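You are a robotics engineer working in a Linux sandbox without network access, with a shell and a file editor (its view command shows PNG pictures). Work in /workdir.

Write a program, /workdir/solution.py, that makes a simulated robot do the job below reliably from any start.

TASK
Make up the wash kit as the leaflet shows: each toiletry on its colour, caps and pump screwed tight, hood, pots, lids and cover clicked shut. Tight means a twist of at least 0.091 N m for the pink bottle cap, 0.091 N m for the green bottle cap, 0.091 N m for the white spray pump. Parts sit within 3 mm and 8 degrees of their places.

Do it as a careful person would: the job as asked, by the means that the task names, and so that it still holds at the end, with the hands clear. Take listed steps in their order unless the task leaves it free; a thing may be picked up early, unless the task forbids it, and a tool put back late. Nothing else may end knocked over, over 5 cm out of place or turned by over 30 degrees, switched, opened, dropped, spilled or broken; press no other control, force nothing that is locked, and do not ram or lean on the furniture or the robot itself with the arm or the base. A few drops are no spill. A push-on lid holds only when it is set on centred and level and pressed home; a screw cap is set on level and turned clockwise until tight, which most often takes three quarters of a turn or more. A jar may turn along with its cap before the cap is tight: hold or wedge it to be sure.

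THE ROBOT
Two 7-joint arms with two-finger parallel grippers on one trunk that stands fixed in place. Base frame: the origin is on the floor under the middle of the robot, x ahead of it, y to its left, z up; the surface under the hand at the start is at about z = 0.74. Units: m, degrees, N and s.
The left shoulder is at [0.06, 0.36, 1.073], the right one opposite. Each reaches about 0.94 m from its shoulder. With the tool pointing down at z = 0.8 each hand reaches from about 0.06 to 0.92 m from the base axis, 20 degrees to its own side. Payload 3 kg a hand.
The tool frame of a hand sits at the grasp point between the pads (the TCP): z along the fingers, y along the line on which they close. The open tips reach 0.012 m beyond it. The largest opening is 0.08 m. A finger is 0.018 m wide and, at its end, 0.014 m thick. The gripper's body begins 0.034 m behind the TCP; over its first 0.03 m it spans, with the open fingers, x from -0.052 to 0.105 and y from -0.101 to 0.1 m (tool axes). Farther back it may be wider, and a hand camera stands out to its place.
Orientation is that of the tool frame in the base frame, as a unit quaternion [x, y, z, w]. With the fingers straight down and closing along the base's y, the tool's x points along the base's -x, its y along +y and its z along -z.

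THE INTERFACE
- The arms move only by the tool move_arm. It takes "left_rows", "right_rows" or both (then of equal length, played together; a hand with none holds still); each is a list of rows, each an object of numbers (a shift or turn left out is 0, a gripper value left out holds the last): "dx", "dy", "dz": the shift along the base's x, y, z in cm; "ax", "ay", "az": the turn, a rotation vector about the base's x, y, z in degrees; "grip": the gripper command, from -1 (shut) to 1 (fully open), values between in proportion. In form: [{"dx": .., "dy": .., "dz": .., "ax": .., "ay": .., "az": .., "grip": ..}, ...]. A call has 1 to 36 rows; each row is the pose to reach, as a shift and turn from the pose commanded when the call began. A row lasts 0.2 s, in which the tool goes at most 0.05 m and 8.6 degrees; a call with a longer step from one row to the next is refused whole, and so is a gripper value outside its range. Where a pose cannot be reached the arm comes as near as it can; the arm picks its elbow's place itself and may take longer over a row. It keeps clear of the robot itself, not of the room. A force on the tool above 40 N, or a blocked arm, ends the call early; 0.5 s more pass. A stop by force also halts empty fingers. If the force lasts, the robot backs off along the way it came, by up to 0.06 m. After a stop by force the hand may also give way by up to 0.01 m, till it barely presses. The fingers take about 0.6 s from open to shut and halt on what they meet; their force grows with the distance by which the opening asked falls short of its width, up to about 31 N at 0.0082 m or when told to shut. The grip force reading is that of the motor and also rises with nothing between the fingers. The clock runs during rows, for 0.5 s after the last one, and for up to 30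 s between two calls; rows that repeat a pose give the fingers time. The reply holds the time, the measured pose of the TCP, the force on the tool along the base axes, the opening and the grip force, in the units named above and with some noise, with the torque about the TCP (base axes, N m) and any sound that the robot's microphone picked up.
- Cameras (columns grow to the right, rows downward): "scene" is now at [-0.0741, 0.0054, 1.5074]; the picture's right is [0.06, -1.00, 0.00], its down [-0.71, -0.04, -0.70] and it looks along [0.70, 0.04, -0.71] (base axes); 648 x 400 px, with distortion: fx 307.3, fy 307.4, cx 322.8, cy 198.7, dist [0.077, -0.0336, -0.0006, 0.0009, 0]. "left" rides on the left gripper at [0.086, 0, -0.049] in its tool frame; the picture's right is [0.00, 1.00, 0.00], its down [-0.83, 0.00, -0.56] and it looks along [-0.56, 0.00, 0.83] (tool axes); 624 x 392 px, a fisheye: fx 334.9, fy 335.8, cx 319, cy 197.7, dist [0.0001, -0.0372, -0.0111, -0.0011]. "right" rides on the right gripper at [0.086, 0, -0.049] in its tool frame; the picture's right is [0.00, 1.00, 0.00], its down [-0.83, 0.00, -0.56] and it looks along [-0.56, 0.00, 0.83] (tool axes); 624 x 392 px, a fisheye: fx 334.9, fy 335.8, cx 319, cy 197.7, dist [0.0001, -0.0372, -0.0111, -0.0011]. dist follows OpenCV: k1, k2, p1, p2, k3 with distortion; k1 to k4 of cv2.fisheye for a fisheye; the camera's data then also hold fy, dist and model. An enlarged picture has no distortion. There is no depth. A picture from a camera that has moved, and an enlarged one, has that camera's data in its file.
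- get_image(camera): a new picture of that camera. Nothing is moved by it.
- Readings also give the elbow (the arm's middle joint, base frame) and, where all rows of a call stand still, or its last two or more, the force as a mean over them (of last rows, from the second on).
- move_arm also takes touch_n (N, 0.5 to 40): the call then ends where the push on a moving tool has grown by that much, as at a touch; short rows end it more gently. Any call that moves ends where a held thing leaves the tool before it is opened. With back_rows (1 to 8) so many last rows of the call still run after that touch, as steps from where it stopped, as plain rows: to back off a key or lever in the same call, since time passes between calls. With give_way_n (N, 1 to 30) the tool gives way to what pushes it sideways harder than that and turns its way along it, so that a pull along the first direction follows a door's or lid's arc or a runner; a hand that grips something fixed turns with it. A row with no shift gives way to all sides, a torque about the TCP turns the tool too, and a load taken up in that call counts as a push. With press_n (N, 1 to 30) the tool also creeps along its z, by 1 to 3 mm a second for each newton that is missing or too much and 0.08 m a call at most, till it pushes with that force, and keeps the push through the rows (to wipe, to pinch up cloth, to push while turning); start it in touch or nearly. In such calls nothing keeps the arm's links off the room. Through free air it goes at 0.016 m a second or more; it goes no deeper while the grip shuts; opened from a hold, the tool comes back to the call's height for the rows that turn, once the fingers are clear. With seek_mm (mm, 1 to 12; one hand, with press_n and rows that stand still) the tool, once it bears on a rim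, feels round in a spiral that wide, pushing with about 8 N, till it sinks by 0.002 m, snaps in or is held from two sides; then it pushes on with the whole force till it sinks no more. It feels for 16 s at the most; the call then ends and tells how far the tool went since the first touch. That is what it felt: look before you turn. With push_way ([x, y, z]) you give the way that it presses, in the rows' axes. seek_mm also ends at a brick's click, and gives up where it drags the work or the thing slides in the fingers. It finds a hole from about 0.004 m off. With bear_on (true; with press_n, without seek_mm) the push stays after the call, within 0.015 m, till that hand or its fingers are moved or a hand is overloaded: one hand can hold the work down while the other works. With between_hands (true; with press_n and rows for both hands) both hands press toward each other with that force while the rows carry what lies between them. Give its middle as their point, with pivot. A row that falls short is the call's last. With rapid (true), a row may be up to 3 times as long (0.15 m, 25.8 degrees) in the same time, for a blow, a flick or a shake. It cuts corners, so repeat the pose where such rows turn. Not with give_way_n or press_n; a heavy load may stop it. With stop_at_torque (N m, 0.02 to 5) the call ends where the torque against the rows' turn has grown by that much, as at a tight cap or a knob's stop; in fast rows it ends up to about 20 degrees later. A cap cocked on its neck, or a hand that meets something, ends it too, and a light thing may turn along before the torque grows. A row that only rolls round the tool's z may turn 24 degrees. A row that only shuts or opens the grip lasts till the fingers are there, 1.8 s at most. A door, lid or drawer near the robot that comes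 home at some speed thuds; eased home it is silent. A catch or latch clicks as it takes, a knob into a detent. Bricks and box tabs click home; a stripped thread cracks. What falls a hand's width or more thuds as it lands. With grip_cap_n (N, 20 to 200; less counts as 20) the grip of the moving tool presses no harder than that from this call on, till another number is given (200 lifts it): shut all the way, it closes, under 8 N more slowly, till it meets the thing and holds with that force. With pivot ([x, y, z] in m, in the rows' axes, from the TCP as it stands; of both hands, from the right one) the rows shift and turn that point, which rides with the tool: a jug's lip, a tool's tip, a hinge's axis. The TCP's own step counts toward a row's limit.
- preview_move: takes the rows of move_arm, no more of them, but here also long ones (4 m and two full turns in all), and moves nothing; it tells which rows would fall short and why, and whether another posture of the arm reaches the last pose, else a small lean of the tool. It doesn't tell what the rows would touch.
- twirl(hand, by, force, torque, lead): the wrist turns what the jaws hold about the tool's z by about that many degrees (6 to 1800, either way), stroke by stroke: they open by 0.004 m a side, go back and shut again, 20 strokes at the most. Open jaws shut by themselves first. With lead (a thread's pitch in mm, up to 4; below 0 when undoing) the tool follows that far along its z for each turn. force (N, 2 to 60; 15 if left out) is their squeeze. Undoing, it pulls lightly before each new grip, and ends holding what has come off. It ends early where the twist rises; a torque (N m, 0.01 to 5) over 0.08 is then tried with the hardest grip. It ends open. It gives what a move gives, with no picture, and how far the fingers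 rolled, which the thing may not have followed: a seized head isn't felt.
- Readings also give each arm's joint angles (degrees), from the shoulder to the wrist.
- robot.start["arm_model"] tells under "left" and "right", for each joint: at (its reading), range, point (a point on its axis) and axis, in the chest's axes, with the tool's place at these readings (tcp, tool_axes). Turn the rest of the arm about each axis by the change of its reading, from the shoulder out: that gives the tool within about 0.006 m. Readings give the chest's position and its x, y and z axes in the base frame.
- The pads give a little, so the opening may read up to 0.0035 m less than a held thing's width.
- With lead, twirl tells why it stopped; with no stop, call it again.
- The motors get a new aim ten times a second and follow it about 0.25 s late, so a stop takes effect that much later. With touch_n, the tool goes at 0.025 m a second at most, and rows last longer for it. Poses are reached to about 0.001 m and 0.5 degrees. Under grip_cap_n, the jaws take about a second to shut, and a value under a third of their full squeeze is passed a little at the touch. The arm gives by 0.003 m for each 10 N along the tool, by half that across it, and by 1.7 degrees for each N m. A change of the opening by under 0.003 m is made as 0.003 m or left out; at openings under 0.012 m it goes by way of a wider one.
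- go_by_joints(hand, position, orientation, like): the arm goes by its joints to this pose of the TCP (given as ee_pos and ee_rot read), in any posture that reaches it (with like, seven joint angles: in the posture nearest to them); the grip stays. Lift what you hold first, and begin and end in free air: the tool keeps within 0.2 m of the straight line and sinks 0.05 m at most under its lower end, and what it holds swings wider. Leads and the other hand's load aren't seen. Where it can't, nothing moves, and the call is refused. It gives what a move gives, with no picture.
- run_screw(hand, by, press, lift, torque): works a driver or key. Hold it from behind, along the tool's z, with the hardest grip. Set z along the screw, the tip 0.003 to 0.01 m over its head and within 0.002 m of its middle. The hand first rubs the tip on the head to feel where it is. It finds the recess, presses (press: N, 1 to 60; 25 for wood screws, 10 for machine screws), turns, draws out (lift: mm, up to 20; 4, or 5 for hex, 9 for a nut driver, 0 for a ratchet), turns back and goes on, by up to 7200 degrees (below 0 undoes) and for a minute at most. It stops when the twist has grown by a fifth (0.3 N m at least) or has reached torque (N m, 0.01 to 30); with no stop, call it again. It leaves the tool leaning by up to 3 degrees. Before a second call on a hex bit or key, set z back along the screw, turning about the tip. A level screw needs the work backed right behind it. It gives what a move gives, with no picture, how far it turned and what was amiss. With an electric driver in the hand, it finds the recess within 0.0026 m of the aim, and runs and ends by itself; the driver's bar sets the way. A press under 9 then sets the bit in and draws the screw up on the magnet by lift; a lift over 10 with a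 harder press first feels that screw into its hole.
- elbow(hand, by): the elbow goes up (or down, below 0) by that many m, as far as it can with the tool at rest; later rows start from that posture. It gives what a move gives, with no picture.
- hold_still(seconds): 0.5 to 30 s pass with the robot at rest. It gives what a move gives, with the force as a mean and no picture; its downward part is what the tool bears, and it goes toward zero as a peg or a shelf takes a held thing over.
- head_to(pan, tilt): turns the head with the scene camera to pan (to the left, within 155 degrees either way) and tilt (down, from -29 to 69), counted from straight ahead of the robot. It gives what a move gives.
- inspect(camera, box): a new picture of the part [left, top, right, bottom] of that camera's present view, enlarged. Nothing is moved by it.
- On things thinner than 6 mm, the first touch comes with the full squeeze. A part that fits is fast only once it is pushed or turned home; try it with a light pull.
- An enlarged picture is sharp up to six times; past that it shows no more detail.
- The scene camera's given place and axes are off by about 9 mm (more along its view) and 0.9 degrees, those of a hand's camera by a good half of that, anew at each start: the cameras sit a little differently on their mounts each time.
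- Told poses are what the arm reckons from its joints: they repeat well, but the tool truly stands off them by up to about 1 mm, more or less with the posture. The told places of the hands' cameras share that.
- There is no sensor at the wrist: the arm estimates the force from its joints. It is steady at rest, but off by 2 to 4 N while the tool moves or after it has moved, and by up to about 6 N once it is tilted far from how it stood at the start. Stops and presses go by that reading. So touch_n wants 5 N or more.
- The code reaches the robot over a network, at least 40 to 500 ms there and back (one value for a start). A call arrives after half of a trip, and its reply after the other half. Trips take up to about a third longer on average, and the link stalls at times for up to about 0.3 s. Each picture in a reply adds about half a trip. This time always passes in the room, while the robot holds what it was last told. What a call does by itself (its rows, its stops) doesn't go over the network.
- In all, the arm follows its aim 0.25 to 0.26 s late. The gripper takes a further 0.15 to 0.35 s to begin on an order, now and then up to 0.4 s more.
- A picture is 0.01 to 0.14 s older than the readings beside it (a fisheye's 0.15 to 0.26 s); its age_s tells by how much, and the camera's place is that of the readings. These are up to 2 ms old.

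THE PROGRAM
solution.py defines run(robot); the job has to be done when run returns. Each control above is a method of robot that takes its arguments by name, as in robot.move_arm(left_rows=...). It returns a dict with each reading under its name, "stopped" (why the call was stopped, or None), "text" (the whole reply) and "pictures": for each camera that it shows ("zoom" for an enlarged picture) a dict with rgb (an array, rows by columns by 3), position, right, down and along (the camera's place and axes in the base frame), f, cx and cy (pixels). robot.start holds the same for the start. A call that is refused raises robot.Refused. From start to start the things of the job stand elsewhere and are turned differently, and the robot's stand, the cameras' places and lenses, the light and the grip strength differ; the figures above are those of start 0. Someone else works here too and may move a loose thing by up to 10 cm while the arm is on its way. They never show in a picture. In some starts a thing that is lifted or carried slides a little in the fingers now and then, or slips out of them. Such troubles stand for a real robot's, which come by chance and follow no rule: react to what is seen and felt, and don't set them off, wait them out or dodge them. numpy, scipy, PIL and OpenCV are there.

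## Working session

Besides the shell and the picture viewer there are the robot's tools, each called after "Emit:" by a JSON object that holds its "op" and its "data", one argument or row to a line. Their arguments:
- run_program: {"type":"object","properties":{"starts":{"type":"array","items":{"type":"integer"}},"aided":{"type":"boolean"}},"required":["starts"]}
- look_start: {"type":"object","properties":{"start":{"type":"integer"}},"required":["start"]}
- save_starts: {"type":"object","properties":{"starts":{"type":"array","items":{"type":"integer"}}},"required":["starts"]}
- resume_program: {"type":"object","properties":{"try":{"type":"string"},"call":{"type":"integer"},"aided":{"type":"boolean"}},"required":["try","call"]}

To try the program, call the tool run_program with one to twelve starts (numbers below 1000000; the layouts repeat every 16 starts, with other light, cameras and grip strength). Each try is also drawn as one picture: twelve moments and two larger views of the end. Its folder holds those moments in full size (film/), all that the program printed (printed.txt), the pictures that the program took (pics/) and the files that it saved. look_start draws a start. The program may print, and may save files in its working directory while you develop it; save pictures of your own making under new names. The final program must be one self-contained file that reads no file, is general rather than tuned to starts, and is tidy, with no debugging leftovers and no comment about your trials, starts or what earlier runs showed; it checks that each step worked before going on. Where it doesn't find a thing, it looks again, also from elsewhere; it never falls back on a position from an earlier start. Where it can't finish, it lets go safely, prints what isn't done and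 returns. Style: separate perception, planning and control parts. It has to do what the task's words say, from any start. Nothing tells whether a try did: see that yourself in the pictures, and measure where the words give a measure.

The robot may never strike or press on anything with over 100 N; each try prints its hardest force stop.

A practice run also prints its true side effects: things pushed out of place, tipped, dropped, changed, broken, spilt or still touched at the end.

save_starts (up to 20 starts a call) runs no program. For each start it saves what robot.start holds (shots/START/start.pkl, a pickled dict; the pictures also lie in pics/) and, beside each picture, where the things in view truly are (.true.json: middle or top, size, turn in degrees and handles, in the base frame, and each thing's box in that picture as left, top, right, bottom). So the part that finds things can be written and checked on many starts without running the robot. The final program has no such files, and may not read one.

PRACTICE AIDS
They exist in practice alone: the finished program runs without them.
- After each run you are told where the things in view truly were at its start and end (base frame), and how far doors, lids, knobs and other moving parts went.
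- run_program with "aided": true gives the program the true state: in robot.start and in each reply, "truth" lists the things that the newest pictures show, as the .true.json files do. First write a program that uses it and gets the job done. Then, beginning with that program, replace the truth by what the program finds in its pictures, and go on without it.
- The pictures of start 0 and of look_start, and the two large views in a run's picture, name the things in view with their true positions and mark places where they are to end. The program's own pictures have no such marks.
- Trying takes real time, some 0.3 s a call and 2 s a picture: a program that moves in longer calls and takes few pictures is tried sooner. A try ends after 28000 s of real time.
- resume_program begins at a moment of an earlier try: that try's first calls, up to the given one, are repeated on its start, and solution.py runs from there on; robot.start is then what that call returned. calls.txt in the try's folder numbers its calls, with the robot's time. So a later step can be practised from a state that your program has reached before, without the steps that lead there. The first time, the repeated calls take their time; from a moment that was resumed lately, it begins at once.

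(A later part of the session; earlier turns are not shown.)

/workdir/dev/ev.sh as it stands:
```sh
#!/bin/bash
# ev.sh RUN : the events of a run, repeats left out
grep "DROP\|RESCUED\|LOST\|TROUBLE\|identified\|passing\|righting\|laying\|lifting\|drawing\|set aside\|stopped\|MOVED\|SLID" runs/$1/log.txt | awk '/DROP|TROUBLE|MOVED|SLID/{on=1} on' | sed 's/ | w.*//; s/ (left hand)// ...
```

Emit:
{"op": "run_program", "data": {
  "starts": [69,70,71,72,73],
  "aided": true
}}

```text
start 69: the program ran to its end; ended at 828 s after 428 calls; force stops 0; side effects: none; picture: runs/050_start69/film.png
truly, at the start (base frame, m): grey wash case middle [0.754, 0.005, 0.752], turned -94.0 degrees; long divider middle [0.854, 0.261, 0.757], turned -94.0 degrees; short divider middle [0.814, 0.264, 0.757], turned -94.0 degrees; short divider middle [0.774, 0.266, 0.757], turned -94.0 degrees; pink travel bottle middle [0.638, 0.065, 0.777], turned -109.0 degrees; white bottle nozzle middle [0.684, -0.207, 0.756], turned -85.0 degrees; green travel bottle middle [0.706, 0.239, 0.777], turned -96.0 degrees; white bottle nozzle middle [0.689, -0.265, 0.756], turned -85.0 degrees; blue spray bottle middle [0.691, 0.332, 0.777], turned -96.0 degrees; orange cream pot middle [0.669, 0.157, 0.753], turned -104.0 degrees; yellow soap holder middle [0.591, 0.235, 0.748], turned -97.0 degrees; small soap cake middle [0.579, 0.325, 0.75], turned -73.0 degrees; small black tube middle [0.657, 0.463, 0.784], turned -43.0 degrees; pink bottle cap middle [0.553, -0.251, 0.752], turned -105.0 degrees; green bottle cap middle [0.638, -0.038, 0.752], turned -87.0 degrees; white spray pump middle [0.696, -0.343, 0.795], turned -85.0 degrees
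truly, at the end (base frame, m): grey wash case middle [0.671, 0.001, 0.752], turned -90.0 degrees; long divider middle [0.67, 0.002, 0.753], turned -90.0 degrees; short divider middle [0.67, 0.028, 0.753], turned 0.0 degrees; short divider middle [0.67, -0.026, 0.753], turned 0.0 degrees; pink travel bottle middle [0.697, 0.055, 0.781], turned -91.0 degrees; white bottle nozzle middle [0.697, 0.055, 0.819], turned -91.0 degrees; green travel bottle middle [0.696, 0.002, 0.781], turned -91.0 degrees; white bottle nozzle middle [0.696, 0.002, 0.819], turned -11.0 degrees; blue spray bottle middle [0.697, -0.053, 0.781], turned -90.0 degrees; orange cream pot middle [0.669, 0.157, 0.753], turned -104.0 degrees; yellow soap holder middle [0.591, 0.235, 0.748], turned -97.0 degrees; small soap cake middle [0.579, 0.325, 0.75], turned -73.0 degrees; small black tube middle [0.657, 0.463, 0.784], turned -43.0 degrees; pink bottle cap middle [0.553, -0.251, 0.752], turned -105.0 degrees; green bottle cap middle [0.551, -0.15, 0.752], turned -88.0 degrees; white spray pump middle [0.917, 0.067, 0.753], turned -27.0 degrees
first short divider:57; LOST ['pump'] <run_path>.Blocked: there is no way to take the pump []

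start 70: the program ran to its end; ended at 1141 s after 589 calls; force stops 0; side effects: none; picture: runs/050_start70/film.png
truly, at the start (base frame, m): grey wash case middle [0.756, -0.02, 0.752], turned -72.0 degrees; long divider middle [0.864, 0.257, 0.757], turned -92.0 degrees; short divider middle [0.824, 0.258, 0.757], turned -92.0 degrees; short divider middle [0.784, 0.259, 0.757], turned -92.0 degrees; pink travel bottle middle [0.696, 0.131, 0.777], turned -94.0 degrees; white bottle nozzle middle [0.692, -0.228, 0.756], turned -93.0 degrees; green travel bottle middle [0.69, 0.219, 0.777], turned -82.0 degrees; white bottle nozzle middle [0.688, -0.286, 0.756], turned -93.0 degrees; blue spray bottle middle [0.667, 0.313, 0.777], turned -66.0 degrees; orange cream pot middle [0.563, 0.069, 0.753], turned -84.0 degrees; yellow soap holder middle [0.553, 0.258, 0.748], turned -88.0 degrees; small soap cake middle [0.559, 0.352, 0.75], turned -96.0 degrees; small black tube middle [0.614, 0.399, 0.784], turned -71.0 degrees; pink bottle cap middle [0.559, -0.218, 0.752], turned -129.0 degrees; green bottle cap middle [0.631, -0.158, 0.752], turned -99.0 degrees; white spray pump middle [0.684, -0.364, 0.795], turned -93.0 degrees
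truly, at the end (base frame, m): grey wash case middle [0.671, 0.001, 0.752], turned -90.0 degrees; long divider middle [0.671, 0.0, 0.753], turned -90.0 degrees; short divider middle [0.67, 0.027, 0.753], turned -1.0 degrees; short divider middle [0.67, -0.026, 0.753], turned 0.0 degrees; pink travel bottle middle [0.697, 0.053, 0.781], turned -90.0 degrees; white bottle nozzle middle [0.697, 0.053, 0.819], turned -90.0 degrees; green travel bottle middle [0.696, 0.0, 0.781], turned -89.0 degrees; white bottle nozzle middle [0.696, 0.0, 0.819], turned -106.0 degrees; blue spray bottle middle [0.698, -0.053, 0.781], turned -91.0 degrees; orange cream pot middle [0.563, 0.069, 0.753], turned -84.0 degrees; yellow soap holder middle [0.553, 0.258, 0.748], turned -88.0 degrees; small soap cake middle [0.559, 0.352, 0.75], turned -96.0 degrees; small black tube middle [0.614, 0.399, 0.784], turned -71.0 degrees; pink bottle cap middle [0.559, -0.218, 0.752], turned -129.0 degrees; green bottle cap middle [0.631, -0.158, 0.752], turned -99.0 degrees; white spray pump middle [0.698, -0.053, 0.796], turned -104.0 degrees
long divider:145; second short divider:77; green bottle:16; blue bottle:16; pump:71 []

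start 71: the program ran to its end; ended at 1116 s after 509 calls; force stops 0; side effects: none; picture: runs/050_start71/film.png
truly, at the start (base frame, m): grey wash case middle [0.696, 0.001, 0.752], turned -109.0 degrees; long divider middle [0.885, 0.318, 0.757], turned -101.0 degrees; short divider middle [0.845, 0.325, 0.757], turned -101.0 degrees; short divider middle [0.806, 0.332, 0.757], turned -101.0 degrees; pink travel bottle middle [0.686, 0.164, 0.777], turned -79.0 degrees; white bottle nozzle middle [0.733, -0.159, 0.756], turned -105.0 degrees; green travel bottle middle [0.714, 0.246, 0.777], turned -102.0 degrees; white bottle nozzle middle [0.718, -0.215, 0.756], turned -105.0 degrees; blue spray bottle middle [0.673, 0.31, 0.777], turned -103.0 degrees; orange cream pot middle [0.569, 0.103, 0.753], turned -102.0 degrees; yellow soap holder middle [0.59, 0.214, 0.748], turned -93.0 degrees; small soap cake middle [0.579, 0.324, 0.75], turned -85.0 degrees; small black tube middle [0.642, 0.459, 0.784], turned -90.0 degrees; pink bottle cap middle [0.596, -0.227, 0.752], turned -55.0 degrees; green bottle cap middle [0.616, -0.16, 0.752], turned -88.0 degrees; white spray pump middle [0.697, -0.29, 0.795], turned -105.0 degrees
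truly, at the end (base frame, m): grey wash case middle [0.671, 0.0, 0.752], turned -90.0 degrees; long divider middle [0.671, 0.0, 0.753], turned 90.0 degrees; short divider middle [0.671, 0.027, 0.753], turned 0.0 degrees; short divider middle [0.67, -0.027, 0.753], turned -1.0 degrees; pink travel bottle middle [0.755, 0.114, 0.76], turned 74.0 degrees; white bottle nozzle middle [0.733, -0.159, 0.756], turned -105.0 degrees; green travel bottle middle [0.679, 0.239, 0.778], turned -102.0 degrees; white bottle nozzle middle [0.718, -0.215, 0.756], turned -105.0 degrees; blue spray bottle middle [0.673, 0.31, 0.777], turned -103.0 degrees; orange cream pot middle [0.571, 0.108, 0.753], turned -104.0 degrees; yellow soap holder middle [0.59, 0.214, 0.748], turned -93.0 degrees; small soap cake middle [0.579, 0.324, 0.75], turned -85.0 degrees; small black tube middle [0.642, 0.459, 0.784], turned -90.0 degrees; pink bottle cap middle [0.596, -0.227, 0.752], turned -55.0 degrees; green bottle cap middle [0.616, -0.16, 0.752], turned -88.0 degrees; white spray pump middle [0.697, -0.29, 0.795], turned -105.0 degrees
long divider:77; second short divider:79; LOST ['pink bottle', 'green bottle', 'blue bottle'] earm on something outside); the commanded pose is now the measured one []

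start 72: the program ran to its end; ended at 791 s after 330 calls; force stops 0; side effects: none; picture: runs/050_start72/film.png
truly, at the start (base frame, m): grey wash case middle [0.698, 0.003, 0.752], turned -103.0 degrees; long divider middle [0.902, 0.158, 0.757], turned -89.0 degrees; short divider middle [0.862, 0.157, 0.757], turned -89.0 degrees; short divider middle [0.822, 0.157, 0.757], turned -89.0 degrees; pink travel bottle middle [0.576, 0.06, 0.777], turned -56.0 degrees; white bottle nozzle middle [0.677, -0.235, 0.756], turned -93.0 degrees; green travel bottle middle [0.743, 0.202, 0.777], turned -92.0 degrees; white bottle nozzle middle [0.675, -0.293, 0.756], turned -93.0 degrees; blue spray bottle middle [0.689, 0.329, 0.777], turned -103.0 degrees; orange cream pot middle [0.622, 0.168, 0.753], turned -86.0 degrees; yellow soap holder middle [0.592, 0.262, 0.748], turned -54.0 degrees; small soap cake middle [0.696, 0.27, 0.75], turned -100.0 degrees; small black tube middle [0.569, 0.416, 0.784], turned -97.0 degrees; pink bottle cap middle [0.651, -0.135, 0.752], turned -73.0 degrees; green bottle cap middle [0.564, -0.044, 0.752], turned -59.0 degrees; white spray pump middle [0.671, -0.37, 0.795], turned -93.0 degrees
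truly, at the end (base frame, m): grey wash case middle [0.68, -0.03, 0.752], turned -104.0 degrees; long divider middle [0.68, -0.03, 0.754], turned -104.0 degrees; short divider middle [0.686, -0.003, 0.753], turned 166.0 degrees; short divider middle [0.684, -0.019, 0.764], turned -14.0 degrees; pink travel bottle middle [0.576, 0.06, 0.777], turned -56.0 degrees; white bottle nozzle middle [0.677, -0.235, 0.756], turned -93.0 degrees; green travel bottle middle [0.749, 0.431, 0.778], turned -92.0 degrees; white bottle nozzle middle [0.675, -0.293, 0.756], turned -93.0 degrees; blue spray bottle middle [0.689, 0.329, 0.777], turned -103.0 degrees; orange cream pot middle [0.622, 0.168, 0.753], turned -86.0 degrees; yellow soap holder middle [0.592, 0.262, 0.748], turned -54.0 degrees; small soap cake middle [0.696, 0.27, 0.75], turned -100.0 degrees; small black tube middle [0.569, 0.416, 0.784], turned -97.0 degrees; pink bottle cap middle [0.651, -0.135, 0.752], turned -73.0 degrees; green bottle cap middle [0.564, -0.044, 0.752], turned -59.0 degrees; white spray pump middle [0.671, -0.37, 0.795], turned -93.0 degrees
first short divider:102; LOST ['second short divider'] <run_path>.Trouble: there is no way to get at the second short divider []

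start 73: the program ran to its end; ended at 1250 s after 551 calls; force stops 0; side effects: none; picture: runs/050_start73/film.png
truly, at the start (base frame, m): grey wash case middle [0.775, -0.003, 0.752], turned -63.0 degrees; long divider middle [0.838, 0.251, 0.757], turned -85.0 degrees; short divider middle [0.798, 0.248, 0.757], turned -85.0 degrees; short divider middle [0.758, 0.245, 0.757], turned -85.0 degrees; pink travel bottle middle [0.584, 0.042, 0.777], turned -77.0 degrees; white bottle nozzle middle [0.731, -0.268, 0.756], turned -92.0 degrees; green travel bottle middle [0.671, 0.179, 0.777], turned -94.0 degrees; white bottle nozzle middle [0.729, -0.326, 0.756], turned -92.0 degrees; blue spray bottle middle [0.683, 0.268, 0.777], turned -72.0 degrees; orange cream pot middle [0.586, 0.127, 0.753], turned -118.0 degrees; yellow soap holder middle [0.592, 0.217, 0.748], turned -93.0 degrees; small soap cake middle [0.581, 0.309, 0.75], turned -71.0 degrees; small black tube middle [0.611, 0.451, 0.784], turned -84.0 degrees; pink bottle cap middle [0.671, -0.153, 0.752], turned -119.0 degrees; green bottle cap middle [0.573, -0.15, 0.752], turned -69.0 degrees; white spray pump middle [0.726, -0.404, 0.795], turned -92.0 degrees
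truly, at the end (base frame, m): grey wash case middle [0.67, -0.001, 0.752], turned -97.0 degrees; long divider middle [0.67, 0.0, 0.753], turned -97.0 degrees; short divider middle [0.673, 0.026, 0.753], turned 173.0 degrees; short divider middle [0.666, -0.027, 0.753], turned -7.0 degrees; pink travel bottle middle [0.701, 0.048, 0.781], turned -98.0 degrees; white bottle nozzle middle [0.701, 0.048, 0.819], turned -97.0 degrees; green travel bottle middle [0.698, -0.005, 0.781], turned -105.0 degrees; white bottle nozzle middle [0.697, -0.005, 0.819], turned -141.0 degrees; blue spray bottle middle [0.691, -0.057, 0.781], turned -97.0 degrees; orange cream pot middle [0.586, 0.127, 0.753], turned -118.0 degrees; yellow soap holder middle [0.592, 0.217, 0.748], turned -93.0 degrees; small soap cake middle [0.581, 0.309, 0.75], turned -71.0 degrees; small black tube middle [0.611, 0.451, 0.784], turned -84.0 degrees; pink bottle cap middle [0.671, -0.153, 0.752], turned -119.0 degrees; green bottle cap middle [0.573, -0.15, 0.752], turned -69.0 degrees; white spray pump middle [0.691, -0.057, 0.796], turned -125.0 degrees
first short divider:75; second short divider:79; pink bottle:16; green bottle:16; pump:121 []
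```

```bash
cd /workdir; W=200 dev/ev.sh 050_start71 | sed -n '/DROP pink/,$p' | grep -v "TRUE SLIDE\|not where"; grep "stopped" runs/050_start71/log.txt | head -2 | cut -c1-300; echo; W=170 dev/ev.sh 050_start72 | sed -n '/DROP second/,$p' | grep -v "TRUE SLIDE\|not where"; echo;  W=170 dev/ev.sh 050_start69 | sed -n '/DROP pump/,$p' | grep -v "TRUE SLIDE\|not where"
```

```text
DROP pink bottle row 7/12 at (695.0 84.7 777.3 y-87.5) gap to case -22
#338   identified pink bottle (692.4 123.7 756.4 y-177.1) 0.83 fallen ERR [-0.5 2.0] -0
#353   righting pink bottle left take [-15.9 17.4 0.0] put [-150.9 -72.0 0.0] tilts 89.39 0.00 [0.0 9.2 43.7] (730.0 160.0 739.3 y119.1) 0
      stopped #362 stopped in row 3: the arm was blocked (forearm on something outside)
#362 TROUBLE the left hand was stopped: stopped in row 3: the arm was blocked (forearm on something outside)
#375   identified pink bottle (788.1 89.5 758.8 y-105.8) 0.72 fallen ERR [-0.9 0.7] -180
#376   righting pink bottle left take [-15.8 17.3 -0.0] put [-150.8 -72.0 0.0] tilts 89.34 0.00 [0.0 9.2 43.7] (730.0 160.0 739.3 y119.2) 0
      stopped #385 stopped in row 2: the arm was blocked (forearm on something outside)
#385 TROUBLE the left hand was stopped: stopped in row 2: the arm was blocked (forearm on something outside)
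#401   identified pink bottle (793.3 110.2 758.8 y-106.3) 0.71 fallen ERR [-0.5 0.7] 180
#402   righting pink bottle left take [-16.3 17.3 0.0] put [-151.3 -72.0 0.0] tilts 89.33 0.00 [0.0 7.6 48.5] (730.0 160.0 739.3 y118.7) 0
      stopped #411 stopped in row 3: the arm was blocked (forearm on something outside)
#411 TROUBLE the left hand was stopped: stopped in row 3: the arm was blocked (forearm on something outside)
#425   identified pink bottle (792.7 106.0 758.6 y-106.4) 0.70 fallen ERR [-1.1 0.6] 180
#426   righting pink bottle left take [-16.4 17.0 0.0] put [-151.4 -72.0 -0.0] tilts 89.04 0.00 [0.0 9.2 43.7] (730.0 160.0 739.3 y118.6) 0
      stopped #432 stopped in row 36: the arm was blocked (forearm on something outside)
#432 TROUBLE the left hand was stopped: stopped in row 36: the arm was blocked (forearm on something outside)
#444   identified pink bottle (791.6 105.2 758.0 y-106.6) 0.75 fallen ERR [-1.2 -0.2] 179
#445   righting pink bottle left take [-16.6 16.8 0.0] put [-151.6 -72.0 0.0] tilts 88.82 0.00 [0.0 9.2 43.7] (730.0 160.0 739.3 y118.4) 0
      stopped #452 stopped in row 2: the arm was blocked (forearm on something outside)
#452 TROUBLE the left hand was stopped: stopped in row 2: the arm was blocked (forearm on something outside)
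#464   identified pink bottle (791.8 104.7 759.0 y-106.1) 0.70 fallen ERR [-1.1 0.1] 180
#465   righting pink bottle left take [-16.1 17.3 0.0] put [-151.1 -72.0 -0.0] tilts 89.32 0.00 [0.0 9.2 43.7] (730.0 160.0 739.3 y118.9) 0
      stopped #474 stopped in row 3: the arm was blocked (forearm on something outside)
#488   identified pink bottle (791.0 104.3 758.7 y-105.9) 0.74 fallen ERR [-0.9 0.5] -180
#489   righting pink bottle left take [-15.9 17.1 0.0] put [-150.9 -72.0 0.0] tilts 89.13 0.00 [0.0 9.2 43.7] (730.0 160.0 739.3 y119.1) 0
      stopped #498 stopped in row 3: the arm was blocked (forearm on something outside)
    raise Trouble(f"the {self.side} hand was stopped: {self.stopped}")
<run_path>.Trouble: the left hand was stopped: stopped in row 3: the arm was blocked (forearm on something outside)
LOST ['pink bottle', 'green bottle', 'blue bottle']
      stopped #362 stopped in row 3 (left hand): the arm was blocked (forearm on something outside); the commanded pose is now the measured one
#362 TROUBLE the left hand was stopped: stopped in row 3 (left hand): the arm was blocked (forearm on something outside); the commanded pose is now the measured one | w38.9 f[1.1 1.3 -4.2] 

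DROP second short divider row 17/23 at (688.3 -6.7 777.2 y-21.7) gap to case -69
#286   identified second short divider (756.9 -341.4 741.2 y75.6) 0.90 fallen ERR [69.4 -321.7] 90
#298 TROUBLE there is no way to take the second short divider
#298 TROUBLE there is no way to get at the second short divider
#304   identified second short divider (757.0 -343.9 739.3 y75.6) 0.74 fallen ERR [69.9 -324.2] 90
#316 TROUBLE the second short divider has fallen over
#322   identified second short divider (752.4 -312.3 753.5 y78.4) 0.85 fallen ERR [76.5 -295.2] -88
#322 TROUBLE there is no way to take the second short divider
#322 TROUBLE there is no way to get at the second short divider
#328   identified second short divider (751.6 -331.9 756.9 y73.9) 0.87 fallen ERR [71.6 -314.0] 88
LOST ['second short divider']

DROP pump row 24/28 at (696.0 -60.2 832.0 y30.7) gap to case -38
#387   identified pump (936.9 104.9 752.7 y-27.0) 0.86 fallen ERR [0.3 -0.5] 
#400   identified pump (936.4 104.1 752.4 y-27.5) 0.78 fallen ERR [-0.5 -1.2] 
#402 TROUBLE there is no way to take the pump
#402 TROUBLE there is no way to get at the pump
#408   identified pump (936.5 104.6 751.7 y-27.1) 0.83 fallen ERR [-0.2 -0.8] 
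#410 TROUBLE there is no way to take the pump
#410 TROUBLE there is no way to get at the pump
#416   identified pump (936.1 104.9 751.7 y-26.3) 0.84 fallen ERR [0.0 -0.7] 
#424   identified pump (935.9 104.5 751.5 y-27.3) 0.62 fallen ERR [-0.9 -0.8] 
LOST ['pump']
```

```bash
cd /workdir; ls; wc -l src/*.py
```

```text
__pycache__
build.sh
dev
mk.sh
pics
runs
shots
solution.py
src
src_v1
src_v2
src_v3
src_v4
start0
   109 src/0_head.py
   228 src/1_parts.py
   460 src/2_perception.py
   713 src/3_planning.py
   796 src/4_control.py
   279 src/5_job.py
  2585 total
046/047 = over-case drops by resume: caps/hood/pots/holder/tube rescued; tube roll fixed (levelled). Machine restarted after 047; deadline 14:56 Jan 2
049: soap/ppot/lids over-case drops all rescued (seated hypothesis). 050 = OVER harness steps<=5 on 69-72
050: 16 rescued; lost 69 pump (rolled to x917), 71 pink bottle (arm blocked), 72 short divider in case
```

```bash
cd /workdir; cat src/0_head.py src/1_parts.py
```

```text
"""Makes up the travel wash kit in the leaflet's order, with two arms and their hand cameras.

Lengths are in mm, angles in degrees; a pose is a 4 x 4 matrix in the base frame.
The parts: geometry, the kit's shapes, perception, planning, control, and the job itself.
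"""
import itertools
from dataclasses import dataclass, replace

import cv2
import numpy as np
from scipy.ndimage import gaussian_filter1d, maximum_filter1d, uniform_filter1d
from scipy.optimize import least_squares
from scipy.spatial.transform import Rotation


class Trouble(Exception):
    """A step did not work out."""


class Missing(Trouble):
    """A thing is not where it was."""

    def __init__(self, name):
        super().__init__(f"the {name} is not where it was")
        self.name = name


class Blocked(Trouble):
    """A hand cannot move a thing, unless some loose parts keep off the room that it needs."""

    def __init__(self, name, parts=(), room=()):
        super().__init__(f"there is no way to take the {name}")
        self.name, self.parts, self.room = name, parts, room


# ======================================================================================
# Geometry
# ======================================================================================

def turn(axes, angles):
    return Rotation.from_euler(axes, angles, degrees=True).as_matrix()


def make_pose(place=(0, 0, 0), rotation=np.eye(3)):
    pose = np.eye(4)
    pose[:3, :3], pose[:3, 3] = rotation, place
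    return pose


def upright(x=0.0, y=0.0, z=0.0, yaw=0.0):
    return make_pose((x, y, z), turn("z", yaw))


def twist(vector):
    """The pose that shifts by vector[:3] and turns by the rotation vector vector[3:]."""
    return make_pose(vector[:3], Rotation.from_rotvec(vector[3:6], degrees=True).as_matrix())


def apply(pose, points):
    return np.asarray(points, float) @ pose[:3, :3].T + pose[:3, 3]


def inverse(pose):
    return make_pose(-pose[:3, 3] @ pose[:3, :3], pose[:3, :3].T)


def raised(pose, height):
    return upright(z=height) @ pose


def yaw_of(pose):
    return np.degrees(np.arctan2(pose[1, 0] - pose[0, 1], pose[0, 0] + pose[1, 1]))


def bearing_of(pose):
    return np.degrees(np.arctan2(pose[1, 3], pose[0, 3]))


def righted(pose, height=0.0):
    """A pose set upright about the point at a height on its axis."""
    return upright(*apply(pose, (0, 0, height)), yaw_of(pose)) @ upright(z=-height)


def tilt_of(pose):
    return np.degrees(np.arccos(np.clip(pose[2, 2], -1, 1)))


def wrap(angle, period=360):
    return (angle + period / 2) % period - period / 2


def distance(a, b):
    return np.linalg.norm(a[:3, 3] - b[:3, 3])


def offset(a, b):
    """How far apart two poses are, seen from above."""
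    return np.linalg.norm(a[:2, 3] - b[:2, 3])


def turn_between(a, b):
    """The rotation vector, in base axes, that takes pose a to pose b."""
    return Rotation.from_matrix(b[:3, :3] @ a[:3, :3].T).as_rotvec(degrees=True)


def ramp(value, zero, one):
    return np.clip((value - zero) / (one - zero), 0, 1)


# ======================================================================================
# The kit: each shape stands on its own z = 0, turned as in the case (x along the rows)
# ======================================================================================

NOMINAL_TABLE = 740.0
FLOOR, RIM, LEDGE = 4.0, 24.0, 13.4
DOT_RADIUS = 14.95
CELLS = {"pink": (-54, 27), "green": (0, 27), "blue": (54, 27),
         "orange": (-54, -27), "yellow": (0, -27), "black": (54, -27)}
SQUARE = 5


def ring(z, a, b=None, power=2, centre=(0, 0)):
    """A level outline: an ellipse, or with a higher power a rounded square."""
    angle = np.linspace(0, 2 * np.pi, 48, endpoint=False)
    c, s = np.cos(angle), np.sin(angle)
    size = (abs(c) ** power + abs(s) ** power) ** (-1 / power)
    return np.c_[centre[0] + a * size * c, centre[1] + (b or a) * size * s, np.full(48, z)]


def rectangle(z, a, b, centre=(0, 0)):
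    return np.array([(centre[0] + i * a, centre[1] + j * b, z) for i, j in ((1, 1), (-1, 1), (-1, -1), (1, -1))], float)


def lathe(*profile, power=2):
    """A convex piece from (z, half width[, half depth]) steps."""
    return np.array([ring(*step, power=power) for step in profile])


def block(z0, z1, a, b, centre=(0, 0)):
    return np.array([rectangle(z0, a, b, centre), rectangle(z1, a, b, centre)])


def bevelled(z0, z1, a, b, bevel):
    return np.array([rectangle(z, a - less, b - less) for z, less in ((z0, bevel), (z0 + bevel, 0), (z1 - bevel, 0), (z1, bevel))])


def frame_bars(z0, z1, a, b, thickness):
    h = thickness / 2
    return ([block(z0, z1, a, h, (0, s * (b - h))) for s in (1, -1)]
            + [block(z0, z1, h, b, (s * (a - h), 0)) for s in (1, -1)])


def resample(loop, step):
    """Points at even steps round a closed line."""
    closed = np.vstack([loop, loop[:1]])
    run = np.r_[0, np.cumsum(np.linalg.norm(np.diff(closed, axis=0), axis=1))]
    at = np.linspace(0, run[-1], max(4, int(np.ceil(run[-1] / step))), endpoint=False)
    return np.stack([np.interp(at, run, closed[:, k]) for k in range(3)], axis=1)


def surface(pieces, step):
    """Points on the sides and tops of convex pieces."""
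    loops = []
    for piece in pieces:
        rings = list(piece) + [0 * piece[-1] + piece[-1].mean(axis=0)]
        for low, high in zip(rings, rings[1:]):
            count = int(np.ceil(np.linalg.norm(high - low, axis=1).min() / step)) or 1
            loops += [low + (high - low) * k / count for k in range(count)]
    return np.vstack([resample(loop, step) for loop in loops])


class Shape:
    """pieces: convex pieces that show in the colour; frames: pieces of which a dark border shows;
    rims: (loop, what is inside it), seen from where it runs anticlockwise; others: pieces that only take up room;
    period: the turn after which its outline is the same (0: round); faced: it has a front all the same."""

    def __init__(self, colour, period, pieces, rims=(), others=(), frames=(), step=3.5, faced=False):
        self.colour, self.period = colour, period
        self.pieces, self.rims, self.frames, self.others = list(pieces), list(rims), list(frames), list(others)
        self.symmetry = 360 if faced else period
        self.points = surface(self.pieces + self.others, step)
        corners = np.vstack([p.reshape(-1, 3) for p in self.pieces] + [loop for loop, _ in self.rims])
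        self.corners = np.vstack([corners] + [p.reshape(-1, 3) for p in self.frames])
        self.middle = (corners.min(axis=0) + corners.max(axis=0)) / 2
        self.radius = np.linalg.norm(corners - self.middle, axis=1).max()
        self.height = self.points[:, 2].max()
        self.box = np.c_[self.points.min(axis=0), self.points.max(axis=0)].reshape(1, 6)


def hollow_foot(radius, power=2):
    return ring(0, radius, power=power)[::-1], "hollow"


def bottle_shape(colour):
    return Shape(colour, 0, [lathe((0, 20), (56.5, 20), (62.5, 10)), lathe((62.5, 10), (73.9, 10), (74.7, 9.2))],
                 [(ring(74.7, 6.9), "hollow")], faced=True)


def pot_shape(colour):
    return Shape(colour, 0, [lathe((0, 21.4), (20.3, 21.6)), lathe((20.3, 18.2), (25.4, 18.2), (26.2, 17.2))],
                 [(ring(26.2, 15.3), "hollow"), hollow_foot(18.4)])


def cap_shape(colour, radius, height, bevel, bore):
    return Shape(colour, 0, [lathe((0, radius), (height - bevel, radius), (height, radius - bevel))], [hollow_foot(bore)])


def divider_shape(half_length):
    return Shape("navy", 180, [bevelled(0, 19.1, half_length, 1.6, 0.8)])


CASE = Shape("grey", 360, [],
             [(ring(FLOOR, DOT_RADIUS, centre=cell), colour) for colour, cell in CELLS.items()]
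             + [(rectangle(RIM - 0.2, 79.1, 52.05), "hollow")],
             frame_bars(0, RIM, 82, 55, 3) + frame_bars(11, LEDGE, 85.7, 58.6, 3.6))
DIVIDERS = LONG_DIVIDER, SHORT_DIVIDER = divider_shape(78.5), divider_shape(51.5)
NOTCHES = {LONG_DIVIDER: ((-27, 0, 14.8), (27, 0, 14.8)), SHORT_DIVIDER: ((0, 0, 4.3),)}
NOZZLE = Shape("white", 0, [lathe((8.0, 10), (9.7, 10)), lathe((9.7, 4.6), (16.1, 2.9))],
               [(ring(16.2, 1.2), "hollow")], [lathe((0, 6.9), (8, 6.9))], step=2.5)
PUMP = Shape("white", 0, [lathe((53.5, 13.6), (68.4, 13.7)), lathe((68.4, 9), (73.7, 9)), lathe((73.7, 6.5), (86.2, 6.5))],
             others=[lathe((0, 2), (53.5, 2))])
HOLDER = Shape("yellow", 90, [lathe((0, 22.8), (8.3, 23), power=SQUARE),
                              lathe((8.3, 20.3), (14.8, 20.3), (15.5, 19.5), power=SQUARE)],
               [(ring(15.4, 17.4, power=SQUARE), "hollow")])
SOAP = Shape("soap", 90, [lathe((0, 13.4), (3, 16.4), (18.1, 16.4), (21.1, 13.4), power=SQUARE)])
SOAP_LID = Shape("yellow", 90, [lathe((0, 23.1), (19.3, 23.2), (20.9, 21.6), power=SQUARE)], [hollow_foot(20.4, SQUARE)])
TUBE = Shape("black", 180, [lathe((37.3, 12.7, 11.2), (52, 14.2, 9.4)), lathe((52, 14.2, 9.4), (68, 16.2, 5.1)),
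                            lathe((68, 16.2, 5.1), (82.7, 19, 0.6))],
             others=[lathe((0, 16.5), (15, 14.5), (17, 13), (37, 13)), block(83, 89, 19, 1)], faced=True)
COVER = Shape("navy", 180, [bevelled(96.7, 114.2, 29.4, 7, 1.4)], others=[block(0, 98.3, 85.8, 58.9)],
              frames=[block(0, 7.9, 85.8, 58.9)], step=6)
RACK = Shape("wood", 360, [block(0, 8, 96, 58)], others=[block(8, 14.5, 4, 6.5, (x, y)) for x in (-40, 40) for y in (-40, 0, 40)], step=5)
STAND = Shape("wood", 360, [block(0, 8, 96, 26)], others=[lathe((8, 10), (65, 10)) + (67, 0, 0)], step=5)
LEAFLET_SLOPE = np.array([130.0, 0.0, 268.0])

SHAPES = {
    "long divider": LONG_DIVIDER, "first short divider": SHORT_DIVIDER, "second short divider": SHORT_DIVIDER,
    "pink bottle": bottle_shape("pink"), "green bottle": bottle_shape("green"), "blue bottle": bottle_shape("blue"),
    "first nozzle": NOZZLE, "second nozzle": NOZZLE, "pump": PUMP,
    "pink cap": cap_shape("pink", 13.7, 22.9, 1, 10.5), "green cap": cap_shape("green", 13.7, 22.9, 1, 10.5),
    "hood": cap_shape("blue", 11.8, 22.7, 0.8, 9.3),
    "orange pot": pot_shape("orange"), "soap holder": HOLDER, "tube": TUBE,
    "soap": SOAP, "purple pot": pot_shape("purple"),
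    "soap lid": SOAP_LID, "pot lid": cap_shape("purple", 21.7, 12.3, 1.7, 18.4), "cover": COVER,
    "case": CASE, "rack": RACK, "stand": STAND,
}
IN_CELLS = {"pink": "pink bottle", "green": "green bottle", "blue": "blue bottle",
            "orange": "orange pot", "yellow": "soap holder", "black": "tube"}
BOARDS = {  # where the parts that come on a board sit on it
    "rack": {"long divider": upright(0, 40, 8), "first short divider": upright(0, 0, 8), "second short divider": upright(0, -40, 8)},
    "stand": {"first nozzle": upright(-69.3, 0, 8), "second nozzle": upright(-11.2, 0, 8), "pump": upright(67, 0, 12)},
}


@dataclass
class Fitting:
    """How a part goes onto its base. entry: how far above its seat it has to be in line; rest: how far above
    it it lies before it is fastened; handle: the part by which it can be lifted afterwards, with all under it;
    mark: the part that shows the seat better than the base does."""
    base: str
    seat: np.ndarray
    entry: float
    fastening: str = None
    rest: float = 0.0
    handle: str = None
    mark: str = None


def in_slots(x, yaw):
    return Fitting("case", upright(x, 0, FLOOR, yaw), RIM - FLOOR, rest=4)


def in_cell(colour, handle=None):
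    return Fitting("case", upright(*CELLS[colour], FLOOR), RIM - FLOOR, handle=handle)


FITTINGS = {
    "long divider": in_slots(0, 0), "first short divider": in_slots(-27, 90), "second short divider": in_slots(27, 90),
    "pink bottle": in_cell("pink"), "green bottle": in_cell("green"), "blue bottle": in_cell("blue"),
    "first nozzle": Fitting("pink bottle", upright(z=66.7), 8, "push", 1),
    "second nozzle": Fitting("green bottle", upright(z=66.7), 8, "push", 1),
    "pump": Fitting("blue bottle", upright(z=9.5), 66, "screw", 5, "pump"),
    "pink cap": Fitting("pink bottle", upright(z=63), 20, "screw", 5.5, "pink cap", "first nozzle"),
    "green cap": Fitting("green bottle", upright(z=63), 20, "screw", 5.5, "green cap", "second nozzle"),
    "hood": Fitting("pump", upright(z=68.4), 18, "click", 1, "hood"),
    "soap holder": in_cell("yellow"), "orange pot": in_cell("orange"), "tube": in_cell("black", "tube"),
    "soap": Fitting("soap holder", upright(z=2), 14, mark="case"),
    "purple pot": Fitting("orange pot", upright(z=20.3), 6, "press", 1, "purple pot"),
    "soap lid": Fitting("soap holder", upright(z=8.3), 15, "press", 7, mark="case"),
    "pot lid": Fitting("purple pot", upright(z=20.3), 6, "press", 1, "purple pot"),
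    "cover": Fitting("case", upright(z=LEDGE), 92, "click", 1.3),
}


LEAFLET = (("long divider",), ("first short divider", "second short divider"), ("pink bottle", "green bottle", "blue bottle"),
           ("first nozzle", "second nozzle", "pump"), ("pink cap", "green cap", "hood"), ("soap holder", "orange pot", "tube"),
           ("soap", "purple pot"), ("soap lid", "pot lid"), ("cover",))


@dataclass
class Fall:
    """How a part may lie after a fall. tilts: about its x, the one on its side first; waists: (height, width) at
    which the fingers can take it then; steady: the tilt from which it drops back onto its foot; drop: how far it may;
    narrowest: the least width to which it may be pinched."""
    tilts: tuple
    waists: tuple = ()
    steady: float = 0.0
    drop: float = 4.0
    narrowest: float = 6.0


FALLS = {
    **{shape: Fall((90,)) for shape in DIVIDERS},
    **{SHAPES[f"{colour} bottle"]: Fall((90,), ((46, 40),), 10) for colour in ("pink", "green", "blue")},
    **{SHAPES[f"{colour} cap"]: Fall((90, 180), ((12, 27.4),), 24) for colour in ("pink", "green")},
    **{SHAPES[f"{colour} pot"]: Fall((90, 180), ((12, 43),), 24, narrowest=42) for colour in ("orange", "purple")},
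    SHAPES["hood"]: Fall((90, 180), ((12, 23.6),), 22),
    SHAPES["pot lid"]: Fall((90, 180), ((8, 43.4), (3, 43.4)), 30),
    NOZZLE: Fall((64, 139), ((8.9, 20),), 16),
    PUMP: Fall((90, 112), ((61, 27.4),), drop=20),
    HOLDER: Fall((90, 180), ((6, 46), (2, 46)), 30),
    SOAP: Fall((90,), ((11, 32.8),), 28),
    SOAP_LID: Fall((90, 180), ((11, 46.3),), 30),
    TUBE: Fall((98,), ((54, 28.8), (28, 26)), 6),
    COVER: Fall(()),
}


def uncovered(shape):
    """A shape with all that shows of it when it does not stand in anything."""
    return Shape("white", 0, shape.pieces + shape.others, shape.rims) if shape.colour == "white" else shape


def resting(shape, rotation):
    """The pose in which a shape, so turned, lies on z = 0 with its middle over the origin."""
    return make_pose(-np.r_[(rotation @ shape.middle)[:2], (shape.points @ rotation[2]).min()], rotation)
```

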